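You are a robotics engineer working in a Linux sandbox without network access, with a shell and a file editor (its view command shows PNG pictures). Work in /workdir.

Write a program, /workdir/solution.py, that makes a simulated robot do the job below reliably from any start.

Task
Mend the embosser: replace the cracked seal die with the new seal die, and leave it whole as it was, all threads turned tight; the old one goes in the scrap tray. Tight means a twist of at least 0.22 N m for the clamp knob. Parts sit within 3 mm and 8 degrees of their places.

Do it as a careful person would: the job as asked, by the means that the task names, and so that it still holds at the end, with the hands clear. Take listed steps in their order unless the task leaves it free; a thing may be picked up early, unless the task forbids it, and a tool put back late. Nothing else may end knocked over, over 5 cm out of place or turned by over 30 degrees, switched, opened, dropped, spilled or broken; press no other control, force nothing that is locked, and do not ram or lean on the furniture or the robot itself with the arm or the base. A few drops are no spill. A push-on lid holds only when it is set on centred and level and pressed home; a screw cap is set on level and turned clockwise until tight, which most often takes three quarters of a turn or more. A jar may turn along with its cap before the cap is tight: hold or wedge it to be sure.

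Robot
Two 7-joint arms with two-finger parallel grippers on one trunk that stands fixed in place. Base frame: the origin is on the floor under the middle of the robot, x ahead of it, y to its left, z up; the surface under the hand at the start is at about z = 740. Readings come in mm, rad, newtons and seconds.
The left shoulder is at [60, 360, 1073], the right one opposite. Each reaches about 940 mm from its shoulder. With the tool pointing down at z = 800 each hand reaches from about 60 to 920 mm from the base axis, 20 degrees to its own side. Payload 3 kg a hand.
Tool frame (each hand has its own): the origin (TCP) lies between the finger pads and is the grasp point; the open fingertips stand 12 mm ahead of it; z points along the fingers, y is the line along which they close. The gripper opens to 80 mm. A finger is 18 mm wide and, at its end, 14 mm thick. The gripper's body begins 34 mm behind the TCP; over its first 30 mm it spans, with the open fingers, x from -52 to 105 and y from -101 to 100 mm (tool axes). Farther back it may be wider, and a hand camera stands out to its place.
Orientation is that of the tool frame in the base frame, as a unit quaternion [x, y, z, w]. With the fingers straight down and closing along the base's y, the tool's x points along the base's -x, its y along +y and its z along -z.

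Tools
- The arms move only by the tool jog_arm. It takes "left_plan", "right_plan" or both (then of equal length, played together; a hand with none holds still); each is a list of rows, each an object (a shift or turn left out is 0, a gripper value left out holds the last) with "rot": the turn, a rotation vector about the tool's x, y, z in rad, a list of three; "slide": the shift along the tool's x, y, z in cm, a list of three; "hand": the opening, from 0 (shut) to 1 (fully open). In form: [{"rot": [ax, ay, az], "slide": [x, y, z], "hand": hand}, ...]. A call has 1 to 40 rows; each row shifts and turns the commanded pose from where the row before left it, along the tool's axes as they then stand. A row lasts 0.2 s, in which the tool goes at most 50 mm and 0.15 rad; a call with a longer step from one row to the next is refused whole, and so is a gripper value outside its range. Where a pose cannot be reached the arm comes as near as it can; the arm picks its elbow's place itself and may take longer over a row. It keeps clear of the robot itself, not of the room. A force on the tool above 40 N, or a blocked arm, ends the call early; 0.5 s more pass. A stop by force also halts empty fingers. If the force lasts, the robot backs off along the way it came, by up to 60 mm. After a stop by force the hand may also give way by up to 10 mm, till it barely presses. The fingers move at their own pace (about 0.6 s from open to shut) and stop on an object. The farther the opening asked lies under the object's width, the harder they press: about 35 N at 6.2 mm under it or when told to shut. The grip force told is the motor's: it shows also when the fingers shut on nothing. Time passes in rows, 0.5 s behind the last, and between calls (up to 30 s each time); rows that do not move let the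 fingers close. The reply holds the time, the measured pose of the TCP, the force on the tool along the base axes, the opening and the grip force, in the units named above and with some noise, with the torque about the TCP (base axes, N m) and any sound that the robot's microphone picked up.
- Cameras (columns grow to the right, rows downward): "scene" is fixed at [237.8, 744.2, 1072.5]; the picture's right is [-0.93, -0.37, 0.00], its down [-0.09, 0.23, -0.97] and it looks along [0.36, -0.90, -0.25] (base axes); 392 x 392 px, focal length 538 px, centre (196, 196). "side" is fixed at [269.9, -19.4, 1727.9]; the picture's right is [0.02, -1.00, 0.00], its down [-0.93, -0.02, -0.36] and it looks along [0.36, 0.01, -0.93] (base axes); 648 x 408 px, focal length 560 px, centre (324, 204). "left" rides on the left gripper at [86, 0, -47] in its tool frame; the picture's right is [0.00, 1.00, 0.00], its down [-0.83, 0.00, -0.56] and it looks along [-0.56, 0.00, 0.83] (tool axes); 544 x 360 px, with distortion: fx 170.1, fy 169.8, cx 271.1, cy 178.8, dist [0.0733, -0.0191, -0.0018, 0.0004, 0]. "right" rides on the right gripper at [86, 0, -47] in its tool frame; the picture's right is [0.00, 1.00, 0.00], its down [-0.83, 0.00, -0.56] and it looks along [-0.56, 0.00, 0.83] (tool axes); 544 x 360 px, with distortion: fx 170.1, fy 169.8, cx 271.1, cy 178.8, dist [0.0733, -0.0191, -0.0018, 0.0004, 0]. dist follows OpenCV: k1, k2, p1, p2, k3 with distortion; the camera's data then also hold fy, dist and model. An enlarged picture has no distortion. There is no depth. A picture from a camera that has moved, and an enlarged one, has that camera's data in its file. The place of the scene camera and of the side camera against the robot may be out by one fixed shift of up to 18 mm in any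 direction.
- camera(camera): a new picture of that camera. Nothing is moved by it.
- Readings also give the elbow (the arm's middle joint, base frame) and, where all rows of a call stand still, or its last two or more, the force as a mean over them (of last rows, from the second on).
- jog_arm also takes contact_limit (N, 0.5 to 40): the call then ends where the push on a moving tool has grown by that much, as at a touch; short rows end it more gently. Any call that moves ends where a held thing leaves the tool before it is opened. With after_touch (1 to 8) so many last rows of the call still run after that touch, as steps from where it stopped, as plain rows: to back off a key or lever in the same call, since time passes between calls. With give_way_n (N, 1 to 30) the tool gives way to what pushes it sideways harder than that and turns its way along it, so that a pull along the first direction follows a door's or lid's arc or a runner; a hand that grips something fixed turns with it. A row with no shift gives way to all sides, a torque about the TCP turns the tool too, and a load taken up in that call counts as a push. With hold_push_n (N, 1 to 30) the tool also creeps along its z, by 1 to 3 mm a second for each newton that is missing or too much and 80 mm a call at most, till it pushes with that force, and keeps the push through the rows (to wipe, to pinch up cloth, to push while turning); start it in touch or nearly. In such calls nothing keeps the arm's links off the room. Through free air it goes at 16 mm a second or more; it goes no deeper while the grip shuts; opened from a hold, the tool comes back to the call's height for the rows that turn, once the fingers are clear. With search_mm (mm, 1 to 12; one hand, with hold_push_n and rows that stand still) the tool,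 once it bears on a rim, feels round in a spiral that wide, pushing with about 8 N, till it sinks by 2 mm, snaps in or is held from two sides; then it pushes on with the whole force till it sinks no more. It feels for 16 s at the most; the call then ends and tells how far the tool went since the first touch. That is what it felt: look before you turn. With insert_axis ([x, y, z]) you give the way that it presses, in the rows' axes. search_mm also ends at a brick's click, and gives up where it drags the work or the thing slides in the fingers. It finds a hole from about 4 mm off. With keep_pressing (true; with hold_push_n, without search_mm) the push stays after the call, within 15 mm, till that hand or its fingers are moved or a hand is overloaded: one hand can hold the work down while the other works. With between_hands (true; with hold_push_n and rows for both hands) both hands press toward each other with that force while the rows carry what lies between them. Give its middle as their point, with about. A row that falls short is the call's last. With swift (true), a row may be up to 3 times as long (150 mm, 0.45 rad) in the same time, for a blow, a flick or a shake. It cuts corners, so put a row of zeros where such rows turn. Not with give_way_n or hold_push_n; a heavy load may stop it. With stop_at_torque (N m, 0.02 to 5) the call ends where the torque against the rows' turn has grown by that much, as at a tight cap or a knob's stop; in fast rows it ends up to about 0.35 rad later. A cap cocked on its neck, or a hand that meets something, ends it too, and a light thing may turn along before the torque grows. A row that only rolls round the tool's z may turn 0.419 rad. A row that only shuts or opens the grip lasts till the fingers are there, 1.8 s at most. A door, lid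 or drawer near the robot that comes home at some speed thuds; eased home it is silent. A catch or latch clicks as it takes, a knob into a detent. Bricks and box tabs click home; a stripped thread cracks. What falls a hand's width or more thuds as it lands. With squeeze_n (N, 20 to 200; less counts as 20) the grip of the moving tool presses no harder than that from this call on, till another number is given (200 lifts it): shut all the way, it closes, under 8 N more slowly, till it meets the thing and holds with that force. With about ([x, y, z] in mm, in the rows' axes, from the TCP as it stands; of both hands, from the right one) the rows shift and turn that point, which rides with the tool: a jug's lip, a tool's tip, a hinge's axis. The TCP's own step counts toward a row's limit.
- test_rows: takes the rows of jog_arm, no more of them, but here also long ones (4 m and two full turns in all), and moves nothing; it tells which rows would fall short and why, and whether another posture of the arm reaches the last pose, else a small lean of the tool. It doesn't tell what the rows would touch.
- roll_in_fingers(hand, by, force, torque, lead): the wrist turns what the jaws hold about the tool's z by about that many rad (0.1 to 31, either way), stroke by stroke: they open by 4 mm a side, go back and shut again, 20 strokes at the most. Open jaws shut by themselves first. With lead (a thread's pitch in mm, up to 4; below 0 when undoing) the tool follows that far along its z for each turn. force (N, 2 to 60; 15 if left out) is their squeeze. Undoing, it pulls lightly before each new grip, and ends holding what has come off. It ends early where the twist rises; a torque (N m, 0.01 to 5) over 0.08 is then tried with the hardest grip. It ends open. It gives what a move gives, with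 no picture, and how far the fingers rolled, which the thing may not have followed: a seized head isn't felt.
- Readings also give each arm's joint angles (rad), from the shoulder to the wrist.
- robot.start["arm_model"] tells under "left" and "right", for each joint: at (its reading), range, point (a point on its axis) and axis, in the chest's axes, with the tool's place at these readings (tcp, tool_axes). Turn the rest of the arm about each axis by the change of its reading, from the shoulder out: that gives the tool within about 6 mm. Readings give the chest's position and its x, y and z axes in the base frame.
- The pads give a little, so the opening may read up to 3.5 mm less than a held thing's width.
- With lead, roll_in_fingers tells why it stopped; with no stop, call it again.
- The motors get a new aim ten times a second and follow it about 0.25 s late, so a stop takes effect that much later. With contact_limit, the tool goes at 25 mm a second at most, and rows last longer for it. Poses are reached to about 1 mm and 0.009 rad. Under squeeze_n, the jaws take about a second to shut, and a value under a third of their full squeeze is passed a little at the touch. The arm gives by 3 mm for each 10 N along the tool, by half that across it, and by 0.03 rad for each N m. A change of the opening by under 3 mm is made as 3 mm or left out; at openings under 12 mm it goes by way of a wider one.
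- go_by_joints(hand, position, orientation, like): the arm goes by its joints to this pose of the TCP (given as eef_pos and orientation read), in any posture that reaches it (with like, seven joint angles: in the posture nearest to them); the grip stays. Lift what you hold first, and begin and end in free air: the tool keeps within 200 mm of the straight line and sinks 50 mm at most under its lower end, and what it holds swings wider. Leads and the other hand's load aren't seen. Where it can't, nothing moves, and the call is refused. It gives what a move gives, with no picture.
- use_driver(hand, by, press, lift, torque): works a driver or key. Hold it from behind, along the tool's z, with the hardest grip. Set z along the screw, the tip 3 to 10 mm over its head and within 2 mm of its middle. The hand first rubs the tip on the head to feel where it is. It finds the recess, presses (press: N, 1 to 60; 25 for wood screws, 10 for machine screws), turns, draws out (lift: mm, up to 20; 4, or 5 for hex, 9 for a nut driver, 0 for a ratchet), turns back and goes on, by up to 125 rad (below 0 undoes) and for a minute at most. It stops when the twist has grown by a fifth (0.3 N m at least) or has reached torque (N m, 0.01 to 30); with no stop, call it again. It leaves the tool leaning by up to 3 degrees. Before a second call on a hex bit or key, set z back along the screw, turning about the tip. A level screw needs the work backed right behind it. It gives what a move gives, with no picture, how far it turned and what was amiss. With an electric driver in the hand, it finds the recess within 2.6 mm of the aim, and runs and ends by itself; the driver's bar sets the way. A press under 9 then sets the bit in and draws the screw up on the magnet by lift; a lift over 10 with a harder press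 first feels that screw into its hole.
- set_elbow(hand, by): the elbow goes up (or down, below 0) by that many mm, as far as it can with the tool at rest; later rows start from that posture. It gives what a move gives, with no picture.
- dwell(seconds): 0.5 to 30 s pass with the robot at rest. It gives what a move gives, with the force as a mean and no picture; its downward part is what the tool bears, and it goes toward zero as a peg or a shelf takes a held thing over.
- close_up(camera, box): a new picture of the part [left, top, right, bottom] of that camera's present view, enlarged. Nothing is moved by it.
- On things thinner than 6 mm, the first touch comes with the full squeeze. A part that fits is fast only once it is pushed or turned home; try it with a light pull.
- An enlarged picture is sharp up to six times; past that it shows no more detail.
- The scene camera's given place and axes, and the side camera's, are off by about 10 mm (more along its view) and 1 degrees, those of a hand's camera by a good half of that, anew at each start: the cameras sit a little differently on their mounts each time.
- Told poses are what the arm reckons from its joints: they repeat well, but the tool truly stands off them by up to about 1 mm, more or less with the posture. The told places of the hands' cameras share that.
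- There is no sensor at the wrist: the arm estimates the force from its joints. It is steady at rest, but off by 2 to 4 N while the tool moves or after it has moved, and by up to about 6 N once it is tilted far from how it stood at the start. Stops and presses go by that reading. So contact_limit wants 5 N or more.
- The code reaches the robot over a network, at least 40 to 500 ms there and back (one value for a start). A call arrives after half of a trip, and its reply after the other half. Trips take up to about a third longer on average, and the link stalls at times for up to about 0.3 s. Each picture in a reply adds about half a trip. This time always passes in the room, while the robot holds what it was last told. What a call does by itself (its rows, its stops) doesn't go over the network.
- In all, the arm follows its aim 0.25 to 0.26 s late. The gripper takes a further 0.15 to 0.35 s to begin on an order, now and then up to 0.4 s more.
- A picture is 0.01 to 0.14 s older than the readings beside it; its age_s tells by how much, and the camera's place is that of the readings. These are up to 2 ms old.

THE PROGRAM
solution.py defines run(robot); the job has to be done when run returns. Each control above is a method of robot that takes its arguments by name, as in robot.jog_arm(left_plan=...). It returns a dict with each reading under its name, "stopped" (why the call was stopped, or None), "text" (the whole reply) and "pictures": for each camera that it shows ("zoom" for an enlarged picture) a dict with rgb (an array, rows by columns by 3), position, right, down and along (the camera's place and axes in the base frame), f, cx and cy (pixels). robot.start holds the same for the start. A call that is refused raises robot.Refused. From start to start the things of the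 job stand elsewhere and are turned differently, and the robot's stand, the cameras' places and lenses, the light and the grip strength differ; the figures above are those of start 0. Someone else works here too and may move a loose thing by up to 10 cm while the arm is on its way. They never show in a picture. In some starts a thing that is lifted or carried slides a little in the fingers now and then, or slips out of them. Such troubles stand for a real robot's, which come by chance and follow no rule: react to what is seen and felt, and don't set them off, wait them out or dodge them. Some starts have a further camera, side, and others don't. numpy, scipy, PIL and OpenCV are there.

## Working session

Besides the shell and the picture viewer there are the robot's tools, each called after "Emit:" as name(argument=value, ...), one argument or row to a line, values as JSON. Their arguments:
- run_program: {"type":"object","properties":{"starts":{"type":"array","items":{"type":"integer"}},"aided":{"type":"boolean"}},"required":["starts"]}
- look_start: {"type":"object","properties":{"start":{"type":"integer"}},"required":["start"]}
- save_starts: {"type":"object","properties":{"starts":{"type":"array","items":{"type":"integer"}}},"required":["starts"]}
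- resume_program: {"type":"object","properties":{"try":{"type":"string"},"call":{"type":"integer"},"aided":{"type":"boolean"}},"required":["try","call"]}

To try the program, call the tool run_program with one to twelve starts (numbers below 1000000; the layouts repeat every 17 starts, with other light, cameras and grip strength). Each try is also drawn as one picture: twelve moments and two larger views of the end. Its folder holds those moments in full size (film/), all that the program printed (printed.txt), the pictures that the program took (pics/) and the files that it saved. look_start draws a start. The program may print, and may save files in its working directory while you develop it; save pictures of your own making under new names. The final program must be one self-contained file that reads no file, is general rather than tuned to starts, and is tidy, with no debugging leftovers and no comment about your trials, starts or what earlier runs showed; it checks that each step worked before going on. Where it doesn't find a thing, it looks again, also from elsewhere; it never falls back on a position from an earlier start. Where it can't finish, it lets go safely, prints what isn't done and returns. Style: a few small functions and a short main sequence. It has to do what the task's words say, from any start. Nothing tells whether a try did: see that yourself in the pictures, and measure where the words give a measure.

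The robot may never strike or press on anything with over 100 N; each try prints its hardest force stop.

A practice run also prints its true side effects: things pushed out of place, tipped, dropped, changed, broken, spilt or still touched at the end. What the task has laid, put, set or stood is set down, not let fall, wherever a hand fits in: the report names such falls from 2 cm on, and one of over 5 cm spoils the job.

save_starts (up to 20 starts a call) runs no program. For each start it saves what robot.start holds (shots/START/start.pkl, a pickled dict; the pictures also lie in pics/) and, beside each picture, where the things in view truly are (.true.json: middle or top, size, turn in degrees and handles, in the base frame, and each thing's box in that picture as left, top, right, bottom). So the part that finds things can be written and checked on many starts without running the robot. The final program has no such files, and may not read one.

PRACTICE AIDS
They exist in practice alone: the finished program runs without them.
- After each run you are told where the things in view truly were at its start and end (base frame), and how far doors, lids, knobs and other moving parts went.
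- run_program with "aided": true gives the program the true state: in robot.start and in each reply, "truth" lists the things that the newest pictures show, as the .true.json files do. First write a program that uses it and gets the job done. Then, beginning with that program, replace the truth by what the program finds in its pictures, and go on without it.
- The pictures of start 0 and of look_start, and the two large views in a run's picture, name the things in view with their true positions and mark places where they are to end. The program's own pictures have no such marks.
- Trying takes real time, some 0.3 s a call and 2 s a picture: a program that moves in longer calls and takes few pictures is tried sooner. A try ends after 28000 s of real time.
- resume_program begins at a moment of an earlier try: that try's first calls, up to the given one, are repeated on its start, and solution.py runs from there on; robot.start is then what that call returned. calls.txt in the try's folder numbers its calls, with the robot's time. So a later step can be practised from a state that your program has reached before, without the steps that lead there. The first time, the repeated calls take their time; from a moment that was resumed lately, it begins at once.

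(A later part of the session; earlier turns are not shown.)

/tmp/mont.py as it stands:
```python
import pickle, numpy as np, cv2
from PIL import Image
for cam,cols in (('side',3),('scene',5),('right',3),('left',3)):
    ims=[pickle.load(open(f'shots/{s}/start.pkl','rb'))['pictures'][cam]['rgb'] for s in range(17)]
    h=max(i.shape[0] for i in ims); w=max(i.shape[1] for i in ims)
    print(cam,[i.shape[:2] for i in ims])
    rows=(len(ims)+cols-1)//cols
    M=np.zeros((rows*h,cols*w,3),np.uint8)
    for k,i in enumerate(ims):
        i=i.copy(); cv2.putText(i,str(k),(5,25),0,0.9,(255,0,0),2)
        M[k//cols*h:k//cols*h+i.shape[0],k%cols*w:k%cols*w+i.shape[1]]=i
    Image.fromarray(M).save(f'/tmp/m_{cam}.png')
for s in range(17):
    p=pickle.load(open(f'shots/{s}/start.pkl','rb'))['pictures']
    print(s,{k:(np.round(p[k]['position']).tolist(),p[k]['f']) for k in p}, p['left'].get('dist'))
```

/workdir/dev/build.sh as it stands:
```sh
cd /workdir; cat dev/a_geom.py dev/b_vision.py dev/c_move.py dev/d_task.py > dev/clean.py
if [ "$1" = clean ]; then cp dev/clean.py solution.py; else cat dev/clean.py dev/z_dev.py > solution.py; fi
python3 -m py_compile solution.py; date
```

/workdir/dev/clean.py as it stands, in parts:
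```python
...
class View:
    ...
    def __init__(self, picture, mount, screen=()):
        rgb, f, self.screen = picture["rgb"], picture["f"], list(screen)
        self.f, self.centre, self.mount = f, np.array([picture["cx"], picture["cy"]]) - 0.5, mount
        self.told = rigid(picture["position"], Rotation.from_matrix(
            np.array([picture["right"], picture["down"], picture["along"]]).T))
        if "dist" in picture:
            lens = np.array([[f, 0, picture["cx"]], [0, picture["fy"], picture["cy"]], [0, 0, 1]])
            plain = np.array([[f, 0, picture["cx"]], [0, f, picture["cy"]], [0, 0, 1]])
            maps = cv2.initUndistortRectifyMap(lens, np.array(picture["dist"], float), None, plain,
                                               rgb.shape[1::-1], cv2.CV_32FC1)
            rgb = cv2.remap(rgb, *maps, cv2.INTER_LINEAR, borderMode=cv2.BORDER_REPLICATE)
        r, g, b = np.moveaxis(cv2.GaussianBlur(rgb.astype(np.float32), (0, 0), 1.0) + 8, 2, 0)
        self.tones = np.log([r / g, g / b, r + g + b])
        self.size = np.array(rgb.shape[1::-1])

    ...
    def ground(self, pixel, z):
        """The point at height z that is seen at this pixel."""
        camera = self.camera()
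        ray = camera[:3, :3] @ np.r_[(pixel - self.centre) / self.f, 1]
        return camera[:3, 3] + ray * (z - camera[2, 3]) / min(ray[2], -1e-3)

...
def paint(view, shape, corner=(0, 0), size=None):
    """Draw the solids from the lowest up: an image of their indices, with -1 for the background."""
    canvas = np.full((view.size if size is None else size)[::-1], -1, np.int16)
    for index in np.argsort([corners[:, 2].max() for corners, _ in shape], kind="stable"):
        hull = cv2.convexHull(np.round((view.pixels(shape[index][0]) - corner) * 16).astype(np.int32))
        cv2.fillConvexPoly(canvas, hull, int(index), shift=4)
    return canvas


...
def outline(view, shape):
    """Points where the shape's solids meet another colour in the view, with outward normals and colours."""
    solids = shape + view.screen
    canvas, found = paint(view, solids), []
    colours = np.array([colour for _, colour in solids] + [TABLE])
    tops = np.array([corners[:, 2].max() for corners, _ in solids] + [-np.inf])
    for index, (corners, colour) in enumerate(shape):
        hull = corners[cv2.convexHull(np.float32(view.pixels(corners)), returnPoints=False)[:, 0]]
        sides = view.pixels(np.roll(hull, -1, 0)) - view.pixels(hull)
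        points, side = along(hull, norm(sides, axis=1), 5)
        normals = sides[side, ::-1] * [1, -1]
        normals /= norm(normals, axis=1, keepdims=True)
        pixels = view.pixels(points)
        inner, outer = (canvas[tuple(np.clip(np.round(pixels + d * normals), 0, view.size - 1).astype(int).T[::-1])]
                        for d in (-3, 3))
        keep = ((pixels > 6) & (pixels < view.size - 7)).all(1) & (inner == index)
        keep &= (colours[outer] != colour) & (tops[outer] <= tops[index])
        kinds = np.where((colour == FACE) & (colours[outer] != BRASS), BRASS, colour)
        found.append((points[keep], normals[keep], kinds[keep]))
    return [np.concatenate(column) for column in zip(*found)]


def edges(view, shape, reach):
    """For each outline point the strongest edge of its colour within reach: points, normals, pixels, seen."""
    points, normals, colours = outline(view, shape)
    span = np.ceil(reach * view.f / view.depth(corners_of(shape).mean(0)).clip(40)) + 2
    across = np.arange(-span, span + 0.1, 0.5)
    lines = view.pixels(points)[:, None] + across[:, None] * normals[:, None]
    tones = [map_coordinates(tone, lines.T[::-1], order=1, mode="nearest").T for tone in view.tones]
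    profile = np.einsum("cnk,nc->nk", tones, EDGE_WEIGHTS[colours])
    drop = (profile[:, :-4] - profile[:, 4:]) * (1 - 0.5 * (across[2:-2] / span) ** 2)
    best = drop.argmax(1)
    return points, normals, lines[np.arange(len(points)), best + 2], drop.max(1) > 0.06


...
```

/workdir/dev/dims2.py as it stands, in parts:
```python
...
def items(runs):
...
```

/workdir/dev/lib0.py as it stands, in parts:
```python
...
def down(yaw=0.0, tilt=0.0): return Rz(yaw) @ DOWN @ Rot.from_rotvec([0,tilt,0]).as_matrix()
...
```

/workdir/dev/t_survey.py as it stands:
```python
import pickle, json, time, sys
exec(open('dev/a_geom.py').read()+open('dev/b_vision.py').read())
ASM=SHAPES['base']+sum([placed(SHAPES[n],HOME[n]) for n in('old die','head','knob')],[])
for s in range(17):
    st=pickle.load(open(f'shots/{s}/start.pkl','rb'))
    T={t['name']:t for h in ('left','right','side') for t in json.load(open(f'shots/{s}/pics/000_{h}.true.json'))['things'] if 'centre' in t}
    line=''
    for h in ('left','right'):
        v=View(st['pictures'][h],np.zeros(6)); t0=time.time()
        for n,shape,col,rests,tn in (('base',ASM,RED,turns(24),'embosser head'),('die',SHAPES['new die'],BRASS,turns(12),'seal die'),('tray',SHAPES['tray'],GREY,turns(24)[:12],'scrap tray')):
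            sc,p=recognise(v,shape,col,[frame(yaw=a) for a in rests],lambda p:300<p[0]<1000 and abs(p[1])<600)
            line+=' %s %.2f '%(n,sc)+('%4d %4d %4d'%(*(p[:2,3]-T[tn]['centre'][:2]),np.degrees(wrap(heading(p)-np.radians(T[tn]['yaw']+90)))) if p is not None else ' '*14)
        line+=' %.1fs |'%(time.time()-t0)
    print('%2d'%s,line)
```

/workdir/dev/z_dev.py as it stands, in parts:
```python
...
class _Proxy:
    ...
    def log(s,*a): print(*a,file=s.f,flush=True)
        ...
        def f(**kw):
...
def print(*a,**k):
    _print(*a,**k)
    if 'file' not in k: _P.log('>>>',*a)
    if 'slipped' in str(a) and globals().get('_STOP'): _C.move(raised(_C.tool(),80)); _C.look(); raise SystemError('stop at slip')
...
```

```bash
cd /workdir && mkdir -p dev/v1 && cp dev/[abcdz]_*.py dev/v1/ && cat > dev/a_geom.py <<'E'
"""Mend the embosser: knob off, head off, cracked die to the tray, new die in, head on, knob tight.

Things are found with the hand cameras by fitting their outlines. Lengths are in mm, angles in rad,
and poses are 4 x 4 matrices in the base frame.
"""
from collections import namedtuple
from contextlib import suppress
from functools import cache
from itertools import product

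import cv2
import numpy as np
from numpy.linalg import inv, norm
from scipy.ndimage import map_coordinates
from scipy.spatial import ConvexHull
from scipy.spatial.transform import Rotation

TABLE_Z = 740.0
SIDE = {"left": 1, "right": -1}
DOWN = np.diag([-1.0, 1.0, -1.0, 1.0])
QUARTER = np.pi / 2
THREAD_PITCH, THREAD_LENGTH, TIGHT_TORQUE = 1.25, 7.0, 0.35
TRIES = 12


class Mishap(Exception):
    """A step did not work; it may be tried again."""


class Failure(Exception):
    """A step cannot be done."""


# ---------------------------------------------------------------- poses

def rigid(shift, turn):
    pose = np.eye(4)
    pose[:3, :3], pose[:3, 3] = turn.as_matrix(), shift
    return pose


def frame(x=0.0, y=0.0, z=0.0, yaw=0.0, tilt=0.0, roll=0.0):
    return rigid([x, y, z], Rotation.from_euler("ZYX", [yaw, tilt, roll]))


def screw(six):
    return rigid(six[:3], Rotation.from_rotvec(six[3:]))


def apply(pose, points):
    return points @ pose[:3, :3].T + pose[:3, 3]


def raised(pose, by):
    pose = pose.copy()
    pose[2, 3] += by
    return pose


def wrap(angle):
    return (angle + np.pi) % (2 * np.pi) - np.pi


def heading(pose):
    return np.arctan2(-pose[0, 1], pose[1, 1])


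def lean(pose):
    """The angle between the pose's z axis and straight up."""
    return np.arccos(np.clip(pose[2, 2], -1, 1))


def apart(a, b):
    """Distance and angle between two poses."""
    return norm(a[:3, 3] - b[:3, 3]), Rotation.from_matrix(a[:3, :3].T @ b[:3, :3]).magnitude()


def turns(count):
    return np.arange(count) * 2 * np.pi / count


# ---------------------------------------------------------------- shapes: lists of (corners of a convex solid, colour)

TABLE, RED, BRASS, BRONZE, BLACK, GREY, STEEL, FACE = range(8)


def disc(radius, x=0.0, y=0.0, corners=24):
    angles = turns(corners) + np.pi / corners
    return np.c_[x + radius * np.cos(angles), y + radius * np.sin(angles)]


def oblong(half_x, half_y, x=0.0, cut=0.0):
    return np.array([[x + i * (half_x - a), j * (half_y - cut + a)] for i, j, a in product((-1, 1), (-1, 1), (0, cut))])


def prism(outline, *heights):
    return np.vstack([np.c_[outline, np.full(len(outline), z)] for z in heights])


def chamfered(outline, height, by):
    inner = outline - by * np.sign(outline - outline.mean(0))
    return np.r_[prism(outline, by, height - by), prism(inner, 0, height)]


def placed(shape, pose):
    return [(apply(pose, corners), colour) for corners, colour in shape]


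def corners_of(shape):
    return np.vstack([corners for corners, _ in shape])


def middle(points):
    return (points.min(0) + points.max(0)) / 2


def along(polygon, sides, step):
    """Evenly spaced points on a closed polygon whose sides have these lengths, and the side of each."""
    way = np.r_[0, np.cumsum(sides)]
    steps = np.arange(step / 2, way[-1], step)
    points = [np.interp(steps, way, np.r_[axis, axis[0]]) for axis in polygon.T]
    return np.array(points).T, np.searchsorted(way, steps) - 1


def rims(shape):
    """Points along the level edges of an upright shape."""
    points = []
    for corners, _ in shape:
        for z in np.unique(corners[:, 2]):
            level = corners[corners[:, 2] == z]
            level = level[ConvexHull(level[:, :2]).vertices]
            points.append(along(level, norm(np.roll(level, -1, 0) - level, axis=1), 8)[0])
    return np.vstack(points)


def hovering(points, solids):
    """How far the lowest of the points is above the table or the solids under it."""
    floor = np.full(len(points), TABLE_Z)
    for corners, _ in solids:
        sides = ConvexHull(corners[:, :2]).equations
        over = (points[:, :2] @ sides[:, :2].T + sides[:, 2] < 0).all(1)
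        floor[over] = np.maximum(floor[over], corners[:, 2].max())
    return (points[:, 2] - floor).min()


DIE, DIE_HEIGHT, ENGRAVED_RING = np.maximum(disc(20.7, corners=48), [-15.8, -np.inf]), 15.2, 14.3
DOME = np.vstack([prism(disc(17.9 * np.cos(a), -40), 71.8 + 9.2 * np.sin(a)) for a in np.linspace(-1.4, 1.4, 11)])
# The first solid of each shape is the one that is looked for in a wide view.
SHAPES = {
    "base": [(chamfered(oblong(76.8, 41.4, -2.6, 2.4), 19.6, 2.4), RED),
             (prism(oblong(11.8, 63.7), 0, 3.7), RED),
             (prism(disc(5.3, 0, 54), 6.9), STEEL), (prism(disc(5.3, 0, -54), 6.9), STEEL),
             (prism(disc(28.7, -40), 25.3), STEEL),
             (prism(disc(22.6, 40), 20, 40), RED),
             (prism(oblong(8.05, 8.05, 40), 40, 64, 85.5), STEEL), (prism(disc(4.1, 40), 87, 103), STEEL)],
    "head": [(DOME, BLACK),
             (prism(disc(20.1, -40), 0, 9), BRASS),
             (prism(oblong(24, 13.6), 22.2, 47.1), RED),
             (chamfered(oblong(17.6, 17.6, 40, 1.8), 49.2, 1.8), RED),
             (prism(oblong(8.05, 8.05, 40), 49.3), BLACK),
             (prism(disc(17.6, -40), 17.7, 51), RED)],
    "knob": [(np.r_[prism(disc(18.7, corners=8), 8.2, 22), prism(disc(17.5, corners=8), 7, 23.3)], BLACK),
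             (prism(disc(12.4, corners=8), 0, 7), BLACK)],
    "old die": [(prism(DIE, 5.2, DIE_HEIGHT), BRONZE), (prism(DIE, 0, 5.2), BRONZE)],
    "new die": [(prism(DIE, 5.2, DIE_HEIGHT - 0.1), BRASS), (prism(DIE, 0, 5.2), BRASS), (prism(DIE, DIE_HEIGHT), FACE)],
    "tray": [(prism(oblong(50.1, 65.1, cut=6.5), 0, 26.6), GREY)],
}
RIMS = {name: rims(shape) for name, shape in SHAPES.items()}
HOME = {"old die": frame(-40, 0, 20), "new die": frame(-40, 0, 20), "head": frame(0, 0, 40),
        "knob": frame(40, 0, 90, np.pi / 8)}

# The ways in which a part can lie, as (quarter turns from upright, attitude).
UPRIGHT, ON_EDGE, UPSIDE_DOWN = (0, frame()), (1, frame(tilt=-QUARTER)), (2, frame(tilt=np.pi))
RESTS = {"old die": [UPRIGHT, ON_EDGE], "new die": [UPRIGHT, ON_EDGE, UPSIDE_DOWN],
         "knob": [UPRIGHT, ON_EDGE, (1, frame(tilt=QUARTER)), UPSIDE_DOWN],
         "head": [UPRIGHT, (1, frame(roll=QUARTER)), (1, frame(roll=-QUARTER)), (2, frame(tilt=np.pi - 0.35))]}

# The fingers close on a centre, with the TCP that far back from it. A part's first grip is the one for fitting it.
Grip = namedtuple("Grip", "width centre back yaws")
DIE_GRIPS = [Grip(41, (0, 0, 7.6), 11.4, [yaw for yaw in turns(24) if abs(np.cos(yaw)) > 0.7]),
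             Grip(41, (0, 0, 7.6), 13.5, [0, np.pi]), Grip(36.5, (2.5, 0, 7.6), 11.4, [-QUARTER, QUARTER])]
GRIPS = {"old die": DIE_GRIPS, "new die": DIE_GRIPS,
         "knob": [Grip(35, (0, 0, 15.5), 3.5, turns(8)), Grip(35, (0, 0, 15.5), 13, turns(8))],
         "head": [Grip(28, (6, 0, 35), 7, [np.pi]), Grip(28, (6, 0, 35), 9, [0]),
                  Grip(36, (-40, 0, 72), 3, [-QUARTER, QUARTER]), Grip(40, (-40, 0, 4), 6, [-QUARTER, QUARTER])]}


def standing(name, attitude, z=TABLE_Z):
    """The pose that has the thing's middle over the origin and its lowest point at this height."""
    points = apply(attitude, RIMS[name])
    return frame(*-middle(points)[:2], z - points[:, 2].min()) @ attitude
E
cat > dev/b_vision.py <<'E'


# ---------------------------------------------------------------- seeing

# For each colour: the mix of tones that drops across its edge.
EDGE_WEIGHTS = np.array([[0, 0, 0], [1, 0, 0], [0, 1, 0], [0, 1, 0], [0, 0, -0.6], [1.2, -1.2, 0], [-1, 0, 0], [0, 0, 0.6]])
# How well a drawn colour (row) agrees with a seen one (column).
ALIKE = np.float32([[1, 0, 0, 0, 0.4, 0], [0, 1, 0, 0.5, 0, 0], [0, 0, 1, 0.3, 0, 0], [0, 0.3, 0, 1, 0.5, 0],
                    [0, 0, 0, 0, 1, 0.5], [0, 0, 0, 0, 0.7, 1], [0, 0, 0, 0, 0.7, 1], [0, 0, 1, 0.3, 0, 0]])


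class View:
    """A hand camera's picture as tones (red, yellow, light), its geometry, and the screen of other solids in it."""

    def __init__(self, picture, mount, screen=()):
        rgb, f, self.screen = picture["rgb"], picture["f"], list(screen)
        self.f, self.centre, self.mount = f, np.array([picture["cx"], picture["cy"]]) - 0.5, mount
        self.told = rigid(picture["position"], Rotation.from_matrix(
            np.array([picture["right"], picture["down"], picture["along"]]).T))
        if "dist" in picture:
            lens = np.array([[f, 0, picture["cx"]], [0, picture["fy"], picture["cy"]], [0, 0, 1]])
            plain = np.array([[f, 0, picture["cx"]], [0, f, picture["cy"]], [0, 0, 1]])
            maps = cv2.initUndistortRectifyMap(lens, np.array(picture["dist"], float), None, plain,
                                               rgb.shape[1::-1], cv2.CV_32FC1)
            rgb = cv2.remap(rgb, *maps, cv2.INTER_LINEAR, borderMode=cv2.BORDER_REPLICATE)
        r, g, b = np.moveaxis(cv2.GaussianBlur(rgb.astype(np.float32), (0, 0), 1.0) + 8, 2, 0)
        self.tones = np.log([r / g, g / b, r + g + b])
        self.size = np.array(rgb.shape[1::-1])

    def camera(self):
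        return self.told @ screw(self.mount)

    def depth(self, points):
        return apply(inv(self.camera()), points)[..., 2]

    def pixels(self, points):
        seen = apply(inv(self.camera()), points)
        return seen[..., :2] / np.maximum(seen[..., 2:], 5) * self.f + self.centre

    def ground(self, pixel, z):
        """The point at height z that is seen at this pixel."""
        camera = self.camera()
        ray = camera[:3, :3] @ np.r_[(pixel - self.centre) / self.f, 1]
        return camera[:3, 3] + ray * (z - camera[2, 3]) / min(ray[2], -1e-3)

    def sample(self, pixels):
        return np.array([map_coordinates(tone, pixels.T[::-1], order=1, mode="nearest").T for tone in self.tones])

    def colours(self):
        """Each pixel's colour, judged against the green table; for wide pictures."""
        green = self.tones[1] - self.tones[0]
        table = (green > 0.15) & (green < 0.55) & (self.tones[0] < 0.03)
        red, yellow, light = self.tones - np.median(self.tones[:, table], axis=1)[:, None, None]
        return np.select([(yellow > 0.22) & (yellow > red + 0.05), (yellow > 0.15) & (red > 0.25), red > 0.42,
                          light < -0.6, red - yellow > 0.16], [BRASS, BRONZE, RED, BLACK, GREY], TABLE)


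def paint(view, shape, corner=(0, 0), size=None):
    """Draw the solids from the lowest up: an image of their indices, with -1 for the background."""
    canvas = np.full((view.size if size is None else size)[::-1], -1, np.int16)
    for index in np.argsort([corners[:, 2].max() for corners, _ in shape], kind="stable"):
        hull = cv2.convexHull(np.round((view.pixels(shape[index][0]) - corner) * 16).astype(np.int32))
        cv2.fillConvexPoly(canvas, hull, int(index), shift=4)
    return canvas


def match(view, agreement, shape, window):
    """Slide the drawn shape, with a band of background round it, over the window: best agreement and pixel shift."""
    pixels = view.pixels(corners_of(shape))
    band = int(np.clip(np.ptp(pixels, axis=0).min() / 6, 3, 10))
    corner = np.floor(pixels.min(0)).astype(int) - band - 1
    size = np.ceil(pixels.max(0)).astype(int) + band + 2 - corner
    if size.max() > 500:
        return 0.0, np.zeros(2)
    drawn = np.array([colour for _, colour in shape] + [TABLE])[paint(view, shape, corner, size)]
    body = drawn != TABLE
    rim = cv2.dilate(body.astype(np.uint8), cv2.getStructuringElement(cv2.MORPH_ELLIPSE, (2 * band + 1,) * 2)) > body
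    weight = 0.6 * body / max(body.sum(), 1) + 0.4 * rim / max(rim.sum(), 1)
    shift = np.float32([[1, 0, window - corner[0]], [0, 1, window - corner[1]]])
    score = sum(cv2.matchTemplate(cv2.warpAffine(agreement[colour], shift, tuple(size + 2 * window)),
                                  np.float32(weight * (drawn == colour)), cv2.TM_CCORR) for colour in np.unique(drawn))
    _, best, _, where = cv2.minMaxLoc(score)
    return best, np.array(where) - window


def recognise(view, shape, rests, allowed):
    """Try the shape in each resting pose on each new blob of its first colour: (agreement, pose), the best first."""
    colours, (anchor, colour), found = view.colours(), shape[0], []
    known = np.array([solid[1] for solid in view.screen] + [TABLE])[paint(view, view.screen)]
    agreement = ALIKE[:, colours]
    agreement[TABLE, known != TABLE] = 1
    _, _, stats, centres = cv2.connectedComponentsWithStats(np.uint8((colours == colour) & (known != colour)))
    for (stat, pixel), rest in product([blob for blob in zip(stats[1:], centres[1:]) if blob[0][4] > 15], rests):
        centre = apply(rest, middle(anchor))
        place = view.ground(pixel, centre[2])
        pose = frame(*(place - centre)) @ rest
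        full = np.prod(np.ptp(anchor[:, :2], axis=0) * view.f / view.depth(place))
        if 0.15 * full < stat[4] < 5 * full and allowed(pose):
            for window in (int(stat[2:4].max() / 3) + 3, 3):
                score, shift = match(view, agreement, placed(shape, pose), window)
                place = view.ground(view.pixels(place) + shift, place[2])
                pose = frame(*(place - centre)) @ rest
            found.append((score, pose))
    return sorted(found, key=lambda guess: -guess[0])


def outline(view, shape):
    """Points where the shape's solids meet another colour in the view, with outward normals and colours."""
    solids = shape + view.screen
    canvas, found = paint(view, solids), []
    colours = np.array([colour for _, colour in solids] + [TABLE])
    tops = np.array([corners[:, 2].max() for corners, _ in solids] + [-np.inf])
    for index, (corners, colour) in enumerate(shape):
        hull = corners[cv2.convexHull(np.float32(view.pixels(corners)), returnPoints=False)[:, 0]]
        sides = view.pixels(np.roll(hull, -1, 0)) - view.pixels(hull)
        points, side = along(hull, norm(sides, axis=1), 5)
        normals = sides[side, ::-1] * [1, -1]
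        normals /= norm(normals, axis=1, keepdims=True)
        pixels = view.pixels(points)
        inner, outer = (canvas[tuple(np.clip(np.round(pixels + d * normals), 0, view.size - 1).astype(int).T[::-1])]
                        for d in (-3, 3))
        keep = ((pixels > 6) & (pixels < view.size - 7)).all(1) & (inner == index)
        keep &= (colours[outer] != colour) & (tops[outer] <= tops[index])
        kinds = np.where((colour == FACE) & (colours[outer] != BRASS), BRASS, colour)
        found.append((points[keep], normals[keep], kinds[keep]))
    return [np.concatenate(column) for column in zip(*found)]


def edges(view, shape, reach):
    """For each outline point the strongest edge of its colour within reach: points, normals, pixels, seen."""
    points, normals, colours = outline(view, shape)
    span = np.ceil(reach * view.f / view.depth(corners_of(shape).mean(0)).clip(40)) + 2
    across = np.arange(-span, span + 0.1, 0.5)
    lines = view.pixels(points)[:, None] + across[:, None] * normals[:, None]
    profile = np.einsum("cnk,nc->nk", view.sample(lines), EDGE_WEIGHTS[colours])
    drop = (profile[:, :-4] - profile[:, 4:]) * (1 - 0.5 * (across[2:-2] / span) ** 2)
    best = drop.argmax(1)
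    return points, normals, lines[np.arange(len(points)), best + 2], drop.max(1) > 0.06


def fit(views, shape, pose, spread, reaches=(6, 5, 4, 3, 2, 1.5, 1.2), mount=None):
    """Pull the shape's outline onto the edges: the share of the outline that is then seen, and the pose.

    spread tells how freely the shape may shift and turn along the base's axes. With mount, the views'
    camera mount is corrected as well.
    """
    spread = np.r_[spread, [] if mount is None else [3, 3, 5, 0.01, 0.01, 0.01]]
    pivot = frame(*apply(pose, middle(corners_of(shape))))

    def moved(x):
        if mount is not None:
            mount[:] = (x * spread)[6:]
        return pivot @ screw((x * spread)[:6]) @ inv(pivot) @ pose

    def misses(x):
        now = moved(x)
        return np.concatenate([((view.pixels(apply(now, points)) - pixels) * normals).sum(1)[seen]
                               * view.depth(now[:3, 3]).clip(60) / view.f
                               for view, points, normals, pixels, seen in marks])

    x = np.zeros(len(spread))
    for reach in reaches:
        now, marks = moved(x), []
        for view in views:
            points, *rest = edges(view, placed(shape, now), reach)
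            marks.append((view, apply(inv(now), points), *rest))
        miss = misses(x)
        slopes = np.array([misses(x + 1e-3 * step) - miss for step in np.eye(len(x))]).T * 1e3
        step = np.zeros_like(x)
        for _ in range(6):
            weighted = slopes.T / (1 + ((miss + slopes @ step) * 4 / reach) ** 2)
            step = -np.linalg.solve(weighted @ slopes + np.eye(len(x)), weighted @ miss + x)
        x = x + step
    return np.sum(abs(misses(x)) < 0.8) / max(sum(len(mark[1]) for mark in marks), 40), moved(x)


def best_fit(views, shape, guesses, *options):
    return max((fit(views, shape, guess, *options) for guess in guesses), key=lambda found: found[0])


def engraving(views, die):
    """How clearly the seal's dark ring shows on the top of a die at this pose: over 0 if it does, 0 if out of view."""
    rings = apply(die, np.array([prism(disc(ENGRAVED_RING + off), DIE_HEIGHT) for off in np.arange(-2, 2.1, 0.25)]))
    lights = [view.sample(view.pixels(rings))[2] for view in views
              if lean(inv(die) @ rigid([0, 0, 0], Rotation.align_vectors(
                  [view.camera()[:3, 3] - rings.mean((0, 1))], [[0, 0, 1]])[0])) < 1.2]
    return max((np.median(np.median(light, axis=0) - light.min(0)) - 0.07 for light in lights), default=0)
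E
python3 - <<'E'
p='/workdir/dev/b_vision.py'; s=open(p).read()
a=s.index('    lights = [view.sample')
s=s[:a]+'''    sights = [(view, apply(inv(die), view.camera()[:3, 3])) for view in views]
    lights = [view.sample(view.pixels(rings))[2] for view, eye in sights if eye[2] > 0.35 * norm(eye)]
    return max((np.median(np.median(light, axis=0) - light.min(0)) - 0.07 for light in lights), default=0)
'''
open(p,'w').write(s)
E
cat > dev/c_move.py <<'E'


# ---------------------------------------------------------------- moving

MAP_X, MAP_Y = np.meshgrid(np.arange(200, 1100, 10.0), np.arange(-700, 700, 10.0), indexing="ij")
MAP = np.dstack([MAP_X, MAP_Y, np.full_like(MAP_X, TABLE_Z)])
Hold = namedtuple("Hold", "name grip inside")


def shoulder(hand):
    return np.array([60.0, 360.0 * SIDE[hand], 1073.0])


def twist(hand, pose):
    """How far the last wrist joint would stand from the middle of its range."""
    x, y, _ = pose[:3, 3] - shoulder(hand)
    return wrap(heading(pose) - np.arctan2(y, x) + 0.865 * SIDE[hand])


def strain(hand, pose):
    """0 for an easy pose, more for a slanted one or near the arm's limits, infinite beyond them."""
    back = shoulder(hand) - pose[:3, 3] + 207 * pose[:3, 2]
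    depth = back @ pose[:3, 2]
    stretch = np.hypot(depth, norm(back - depth * pose[:3, 2]) - 88)
    slant = np.pi - lean(pose)
    turned = abs(twist(hand, pose)) + slant
    if not 380 < stretch < 714 or turned > 2.72:
        return np.inf
    return max(0, stretch - 670) / 12 + max(0, turned - 2.2) * 3 + 6 * slant


def gripper(opening):
    """Boxes (low corner, high corner) round the fingers, body, wrist and camera, in the tool frame."""
    return np.array([[[-10, -opening / 2 - 15, -8], [10, -opening / 2, 12]],
                     [[-10, opening / 2, -8], [10, opening / 2 + 15, 12]],
                     [[-11, -opening / 2 - 27, -34], [11, -opening / 2, -8]],
                     [[-11, opening / 2, -34], [11, opening / 2 + 27, -8]],
                     [[-22, -103, -60], [22, 103, -34]],
                     [[-31, -105, -108], [31, 105, -60]],
                     [[-53, -18, -108], [108, 18, -42]],
                     [[-45, -105, -165], [45, 105, -108]],
                     [[-110, -110, -330], [110, 110, -165]]])


def bottom(pose, boxes):
    """The height of the lowest corner of the boxes that ride with this pose."""
    return pose[2, 3] + (boxes * pose[2, :3]).min(1).sum(1).min()


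def gap(pose, boxes, points):
    """The least distance from the points to the boxes that ride with this pose."""
    local = apply(inv(pose), points[norm(points[:, :2] - (pose[:2, 3] - 170 * pose[:2, 2]), axis=1) < 260])[:, None]
    outside = np.maximum(0, np.maximum(boxes[:, 0] - local, local - boxes[:, 1]))
    return np.sqrt((outside ** 2).sum(2).min(initial=1e4))


def between(hand, start, goal, step):
    """Poses along the straight way, turning the way round that the wrist allows."""
    turn = wrap(heading(goal) - heading(start))
    turn -= 2 * np.pi * np.round((turn - twist(hand, goal) + twist(hand, start)) / (2 * np.pi))
    tip = Rotation.from_matrix((inv(start) @ frame(yaw=-turn) @ goal)[:3, :3]).as_rotvec()
    shift = goal[:3, 3] - start[:3, 3]
    count = int(max(norm(shift) / step, (abs(turn) + norm(tip)) / 0.14)) + 1
    return [rigid(start[:3, 3] + t * shift, Rotation.from_rotvec([0, 0, t * turn])
                  * Rotation.from_matrix(start[:3, :3]) * Rotation.from_rotvec(t * tip))
            for t in np.linspace(0, 1, count + 1)]


class Cell:
    """The robot, with one hand at work at a time, and what it has learnt about the table."""

    def __init__(self, robot):
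        self.robot, self.readings = robot, dict(robot.start)
        self.hand, self.held = None, None
        self.mounts = {hand: np.zeros(6) for hand in SIDE}
        self.base, self.bases = None, {}
        self.fitted, self.loose, self.fallen = {"old die", "head", "knob"}, {}, set()
        self.bare = np.zeros(MAP_X.shape, bool)
        self.setbacks, self.chance = 0, np.random.default_rng(0)

    def call(self, control, **arguments):
        try:
            reply = getattr(self.robot, control)(**arguments)
        except self.robot.Refused as refusal:
            raise Mishap(f"the robot refused a call: {refusal}") from refusal
        self.readings.update(reply)
        if self.held and (self.opening() < self.held.grip.width - 7 or "left the tool" in (reply.get("stopped") or "")):
            name, pose, self.held = self.held.name, self.tool() @ self.held.inside, None
            self.loose[name] = raised(pose, -max(0, hovering(apply(pose, RIMS[name]), self.solids())))
            self.fallen.add(name)
            raise Mishap(f"the {name} slipped out of the fingers")
        return reply

    def jog(self, rows, **options):
        return self.call("jog_arm", **{self.hand + "_plan": rows}, **options)

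    def tool(self):
        return rigid(self.readings[self.hand + "_eef_pos"], Rotation.from_quat(self.readings[self.hand + "_orientation"]))

    def opening(self):
        return self.readings[self.hand + "_opening"]

    def whim(self):
        """A random cost after setbacks, so that a failed choice is not simply repeated."""
        return self.chance.random() * min(max(self.setbacks - 1, 0), 3)

    def pose(self, name):
        if name == "base":
            return self.base
        return self.base @ HOME[name] if name in self.fitted else self.loose[name]

    def points(self, name):
        return apply(self.pose(name), RIMS[name])

    def known(self, without=None):
        names = list(self.loose) + (["base", *sorted(self.fitted)] if self.base is not None else [])
        return [name for name in names if name != without]

    def solids(self, without=None):
        """The solids of the known things but for the tray, which hides and bears little."""
        return [solid for name in self.known(without) if name != "tray" for solid in placed(SHAPES[name], self.pose(name))]

    def assembly(self):
        return SHAPES["base"] + [solid for name in sorted(self.fitted) for solid in placed(SHAPES[name], HOME[name])]

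    def obstacles(self, without=None):
        """Points on the known things, and on a steep slope that rises over all that was never seen as bare table."""
        height = np.minimum(21 * cv2.distanceTransform(np.uint8(~self.bare), cv2.DIST_L2, 3), 300)
        slope = (height > 25) & (height < 300)
        return np.vstack([MAP[slope] + height[slope, None] * [0, 0, 1], *map(self.points, self.known(without))])

    def follow(self, goal, step, **options):
        """Send the rows of the straight way to the goal; True where a force ended them."""
        path = between(self.hand, self.tool(), goal, step)
        steps = [inv(a) @ b for a, b in zip(path, path[1:])]
        rows = [{"slide": (s[:3, 3] / 10).tolist(), "rot": Rotation.from_matrix(s[:3, :3]).as_rotvec().tolist()}
                for s in steps]
        return any("force" in (self.jog(rows[first:first + 40], **options)["stopped"] or "")
                   for first in range(0, len(rows), 40))

    def move(self, goal, step=40):
        """Go straight to the goal through free air."""
        for _ in range(2):
            if self.follow(goal, step):
                raise Mishap("the arm met something on its way")
            distance, angle = apart(self.tool(), goal)
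            if distance < 6 and angle < 0.08:
                return
            self.call("set_elbow", hand=self.hand, by=300)
        raise Mishap("the arm stopped short of its goal")

    def feel(self, goal, force):
        """Go slowly toward the goal till something is touched: how far above the goal that was."""
        self.follow(goal, 3, contact_limit=force)
        return self.tool()[2, 3] - goal[2, 3]

    def rise(self, height):
        """Go straight up to this height over the table, or as near as the arm comes."""
        if self.tool()[2, 3] < TABLE_Z + height - 5:
            self.follow(raised(self.tool(), TABLE_Z + height - self.tool()[2, 3]), 20)

    def travel(self, goal):
        """Go up, across at the lowest height that clears everything, and down."""
        start, boxes, points = self.tool(), gripper(self.opening()), self.obstacles()
        stops = [goal]
        if self.held:
            load = apply(self.held.inside, RIMS[self.held.name])
            boxes = np.r_[boxes, [[load.min(0), load.max(0)]]]
        if apart(start, goal)[1] > 0.1 or norm((start - goal)[:2, 3]) > 5:
            for z in np.arange(TABLE_Z + 70, TABLE_Z + 400, 10):
                ends = [raised(pose, max(0, z - pose[2, 3])) for pose in (start, goal)]
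                if all(min(bottom(pose, boxes) - TABLE_Z, gap(pose, boxes, points)) > 14
                       for pose in between(self.hand, *ends, 10)):
                    break
            stops = [end for end, own in zip(ends, (start, goal)) if end[2, 3] > own[2, 3] + 1] + stops
        for stop in stops:
            self.move(stop, 25 if self.held else 40)

    def grip(self, opening):
        self.jog([{"hand": min(opening / 80, 1.0)}])

    def stand_back(self):
        self.rise(230)
        self.move(frame(560, 500 * SIDE[self.hand], TABLE_Z + 240) @ DOWN)

    def look(self, points=None, screen=()):
        """A wide view, whose bare table goes on the map, or an enlarged view of these points."""
        mount = self.mounts[self.hand]
        fingers = [(np.array(list(product(*box.T))), BLACK) for box in gripper(self.opening())[:4]]
        screen = placed(fingers, self.tool()) + list(screen)
        if points is None:
            view = View(self.call("camera", camera=self.hand)["pictures"][self.hand], mount, screen)
            table = cv2.erode(np.uint8(view.colours() == TABLE), np.ones((3, 3)), borderValue=0)
            table[int(0.8 * len(table)):] = 0
            self.bare |= cv2.remap(table, np.float32(view.pixels(MAP)), None, cv2.INTER_NEAREST) > 0
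            return view
        wide = self.wide_view()
        pixels = wide.pixels(points)
        half = np.clip((np.ptp(pixels, axis=0) / wide.size).max() * 0.5 + 0.04, 0.12, 0.5) * wide.size
        centre = np.clip(middle(pixels), half, wide.size - half)
        box = np.round(np.r_[centre - half, centre + half]).astype(int).tolist()
        return View(self.call("close_up", camera=self.hand, box=box)["pictures"]["zoom"], mount, screen)

    def wide_view(self):
        """The geometry of the hand's camera as it now stands, without a new picture."""
        start = self.robot.start
        view = View(start["pictures"][self.hand], self.mounts[self.hand])
        first = rigid(start[self.hand + "_eef_pos"], Rotation.from_quat(start[self.hand + "_orientation"]))
        view.told = self.tool() @ inv(first) @ view.told
        return view
E
cat > dev/d_task.py <<'E'


# ---------------------------------------------------------------- finding

FLAT = [6, 6, 0.01, 1e-4, 1e-4, 0.3]
NEARBY = [2, 2, 2, 0.02, 0.02, 0.1]
ANY_WAY = [8, 8, 8, 0.2, 0.2, 0.3]


def spot(cell, view, name, near=(620, 0), within=480):
    """Recognise a thing in a wide view and note its rough pose: its likely poses, none if it is not there."""
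    fallen, others = name in cell.fallen, [] if name == "base" else cell.solids(without=name)
    attitudes = [attitude for _, attitude in (RESTS[name] if fallen else [UPRIGHT])]
    yaws = turns(5 if name == "knob" and not fallen else 12 if "die" in name else 24)
    rests = [frame(yaw=yaw) @ standing(name, attitude, TABLE_Z + z)
             for attitude, yaw, z in product(attitudes, yaws, (0, 22, 42, 64, 92) if fallen else (0,))]

    def allowed(pose):
        return (pose[0, 3] > 300 and norm(pose[:2, 3] - near) < within
                and (not fallen or hovering(apply(pose, RIMS[name]), others) < 12))

    own, view.screen = view.screen, view.screen + others
    found = recognise(view, cell.assembly() if name == "base" else SHAPES[name], rests, allowed)
    view.screen = own
    if not found or found[0][0] < 0.7:
        return []
    pose = found[0][1]
    if name == "base":
        cell.base = pose
    else:
        cell.loose[name] = pose
    cell.bare |= (abs(MAP - middle(cell.points(name))) < np.ptp(cell.points(name), axis=0) / 2 + 25)[..., :2].all(2)
    return [guess for _, guess in found[:40] if norm(apply(guess, middle(RIMS[name])) - middle(cell.points(name))) < 50]


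def survey(cell, names):
    """Look with both hands' cameras from where they stand, and search for what they do not show."""
    missing = set(names)
    for cell.hand in SIDE:
        view = cell.look()
        missing -= {name for name in names if name in missing and spot(cell, view, name)}
    for name in sorted(missing):
        search(cell, name)


def search(cell, name):
    """Look over the table from above, from one place after another, till the thing is seen."""
    hands = [cell.hand] if cell.held else sorted(SIDE, key=lambda hand: hand != cell.hand)
    for hand, (x, y, yaw) in product(hands, [(600, 100, 0), (540, 220, 0.3), (640, 250, -1.2), (600, -80, 0.6)]):
        use(cell, hand)
        cell.rise(280)
        cell.move(frame(x, y * SIDE[hand], TABLE_Z + 290, yaw * SIDE[hand], 0.15) @ DOWN)
        if spot(cell, cell.look(), name):
            return
    raise Failure(f"the {name} could not be found")


def use(cell, hand):
    """Make this the working hand, with its elbow up and the other hand out of its way."""
    cell.hand = "left" if hand == "right" else "right"
    if abs(cell.tool()[1, 3]) < 450:
        cell.stand_back()
    cell.hand, cell.base = hand, cell.bases.get(hand, cell.base)
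    if abs(cell.readings[hand + "_joint angles"][2]) > 0.9:
        cell.call("set_elbow", hand=hand, by=300)


def visit(cell, target, yaw, aside=60):
    """Go to a clear pose, turned about like this, that holds the camera over the target or that far short of it."""
    points, boxes, options = cell.obstacles(), gripper(80), []
    for turn, height, back, way in product(turns(12), (100, 140, 180), (30, 60, 90, 120), (0, 50, 100, 150)):
        cost = abs(wrap(turn)) * 1.5 + height / 60 + abs(back - aside) / 25 + way / 20 + cell.whim()
        home = shoulder(cell.hand)[:2] - target[:2]
        pose = frame(*(target[:2] + way * home / norm(home)), target[2] + height, yaw + turn) @ frame(86 - back) @ DOWN
        options.append((cost + strain(cell.hand, pose), pose))
    for cost, pose in sorted(options, key=lambda option: option[0]):
        if cost < np.inf and gap(pose, boxes, points) > (60 if cell.held or cell.fallen else 25):
            return cell.travel(pose)
    raise Mishap("there is no place to look from")


def calibrate(cell):
    """See the embosser from several sides, to learn both its pose and how this hand's camera sits."""
    views, side = [], -SIDE[cell.hand]
    for yaw, aside in ((-1.0 * side, 30), (0, 90), (1.4 * side, 60), (2.9 * side, 120)):
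        visit(cell, cell.base[:3, 3] + [0, 0, 60], yaw, aside)
        if not views:
            wide = cell.look()
            if not cell.bases:
                spot(cell, wide, "base", cell.base[:2, 3], 80)
        views.append(cell.look(apply(cell.base, corners_of(cell.assembly()))))
    _, rough = best_fit(views, cell.assembly(), [cell.base @ frame(yaw=yaw) for yaw in (-0.1, 0, 0.1)],
                        [15, 15, 0.01, 1e-4, 1e-4, 0.3], (16, 12, 10, 7))
    seen, base = fit(views, cell.assembly(), rough, FLAT, (10, 7, 4, 2, 1.5, 1.5), cell.mounts[cell.hand])
    if seen < 0.5:
        cell.mounts[cell.hand][:] = 0
        raise Mishap("the embosser's outline does not fit the pictures")
    cell.base = cell.bases[cell.hand] = base
    for name in ("new die", "tray"):
        if name in cell.loose and name not in cell.fallen:
            spot(cell, wide, name, cell.loose[name][:2, 3], 50)


def measure(cell, name, yaws=(0,)):
    """Fit a loose thing in an enlarged view from where the hand stands; False if it is not where it was."""
    pose = cell.loose[name]
    load = placed(SHAPES[cell.held.name], cell.tool() @ cell.held.inside) if cell.held else []
    seen, found = best_fit([cell.look(cell.points(name), load)], SHAPES[name], [pose @ frame(yaw=yaw) for yaw in yaws], FLAT)
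    if seen > 0.45:
        cell.loose[name] = found
    return seen > 0.45


def examine(cell, name, guesses):
    """Find out from three sides how a fallen thing lies; False if none of the guesses fits."""
    points = np.vstack([apply(guess, RIMS[name]) for guess in guesses[:5]])
    others, views = cell.solids(without=name), []
    for yaw in (-1.9, 0.2, 2.3) if twist(cell.hand, cell.tool()) < 0 else (2.3, 0.2, -1.9):
        visit(cell, middle(points), heading(cell.tool()) - twist(cell.hand, cell.tool()) + yaw - 0.2, 120)
        views.append(cell.look(points, others))
    fits = [fit(views, SHAPES[name], guess, ANY_WAY, (12, 9, 7, 5, 4, 3, 2, 1.5, 1.2)) for guess in guesses]
    seen, pose = max(fits, key=lambda f: f[0] - 0.03 * min(abs(hovering(apply(f[1], RIMS[name]), others)), 8))
    if name == "new die":
        pose = max((pose, pose @ frame(z=DIE_HEIGHT, roll=np.pi)), key=lambda die: engraving(views, die))
    if seen > 0.5:
        cell.loose[name] = pose
        cell.fallen.discard(name)
    return seen > 0.5


def locate(cell, name):
    """Measure a loose thing from right above it, following it if it has been moved."""
    for attempt in range(4):
        before = cell.points(name)
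        if name in RESTS and (attempt > 1 or lean(cell.loose[name]) > 0.1):
            cell.fallen.add(name)
        visit(cell, np.r_[middle(before)[:2], before[:, 2].max()], heading(cell.tool()))
        guesses = spot(cell, cell.look(), name, middle(before)[:2], 200)
        if not guesses:
            hand = cell.hand
            with suppress(Failure if attempt < 2 else ()):
                search(cell, name)
            use(cell, hand)
        elif norm(middle(cell.points(name)) - middle(before)) < 40:
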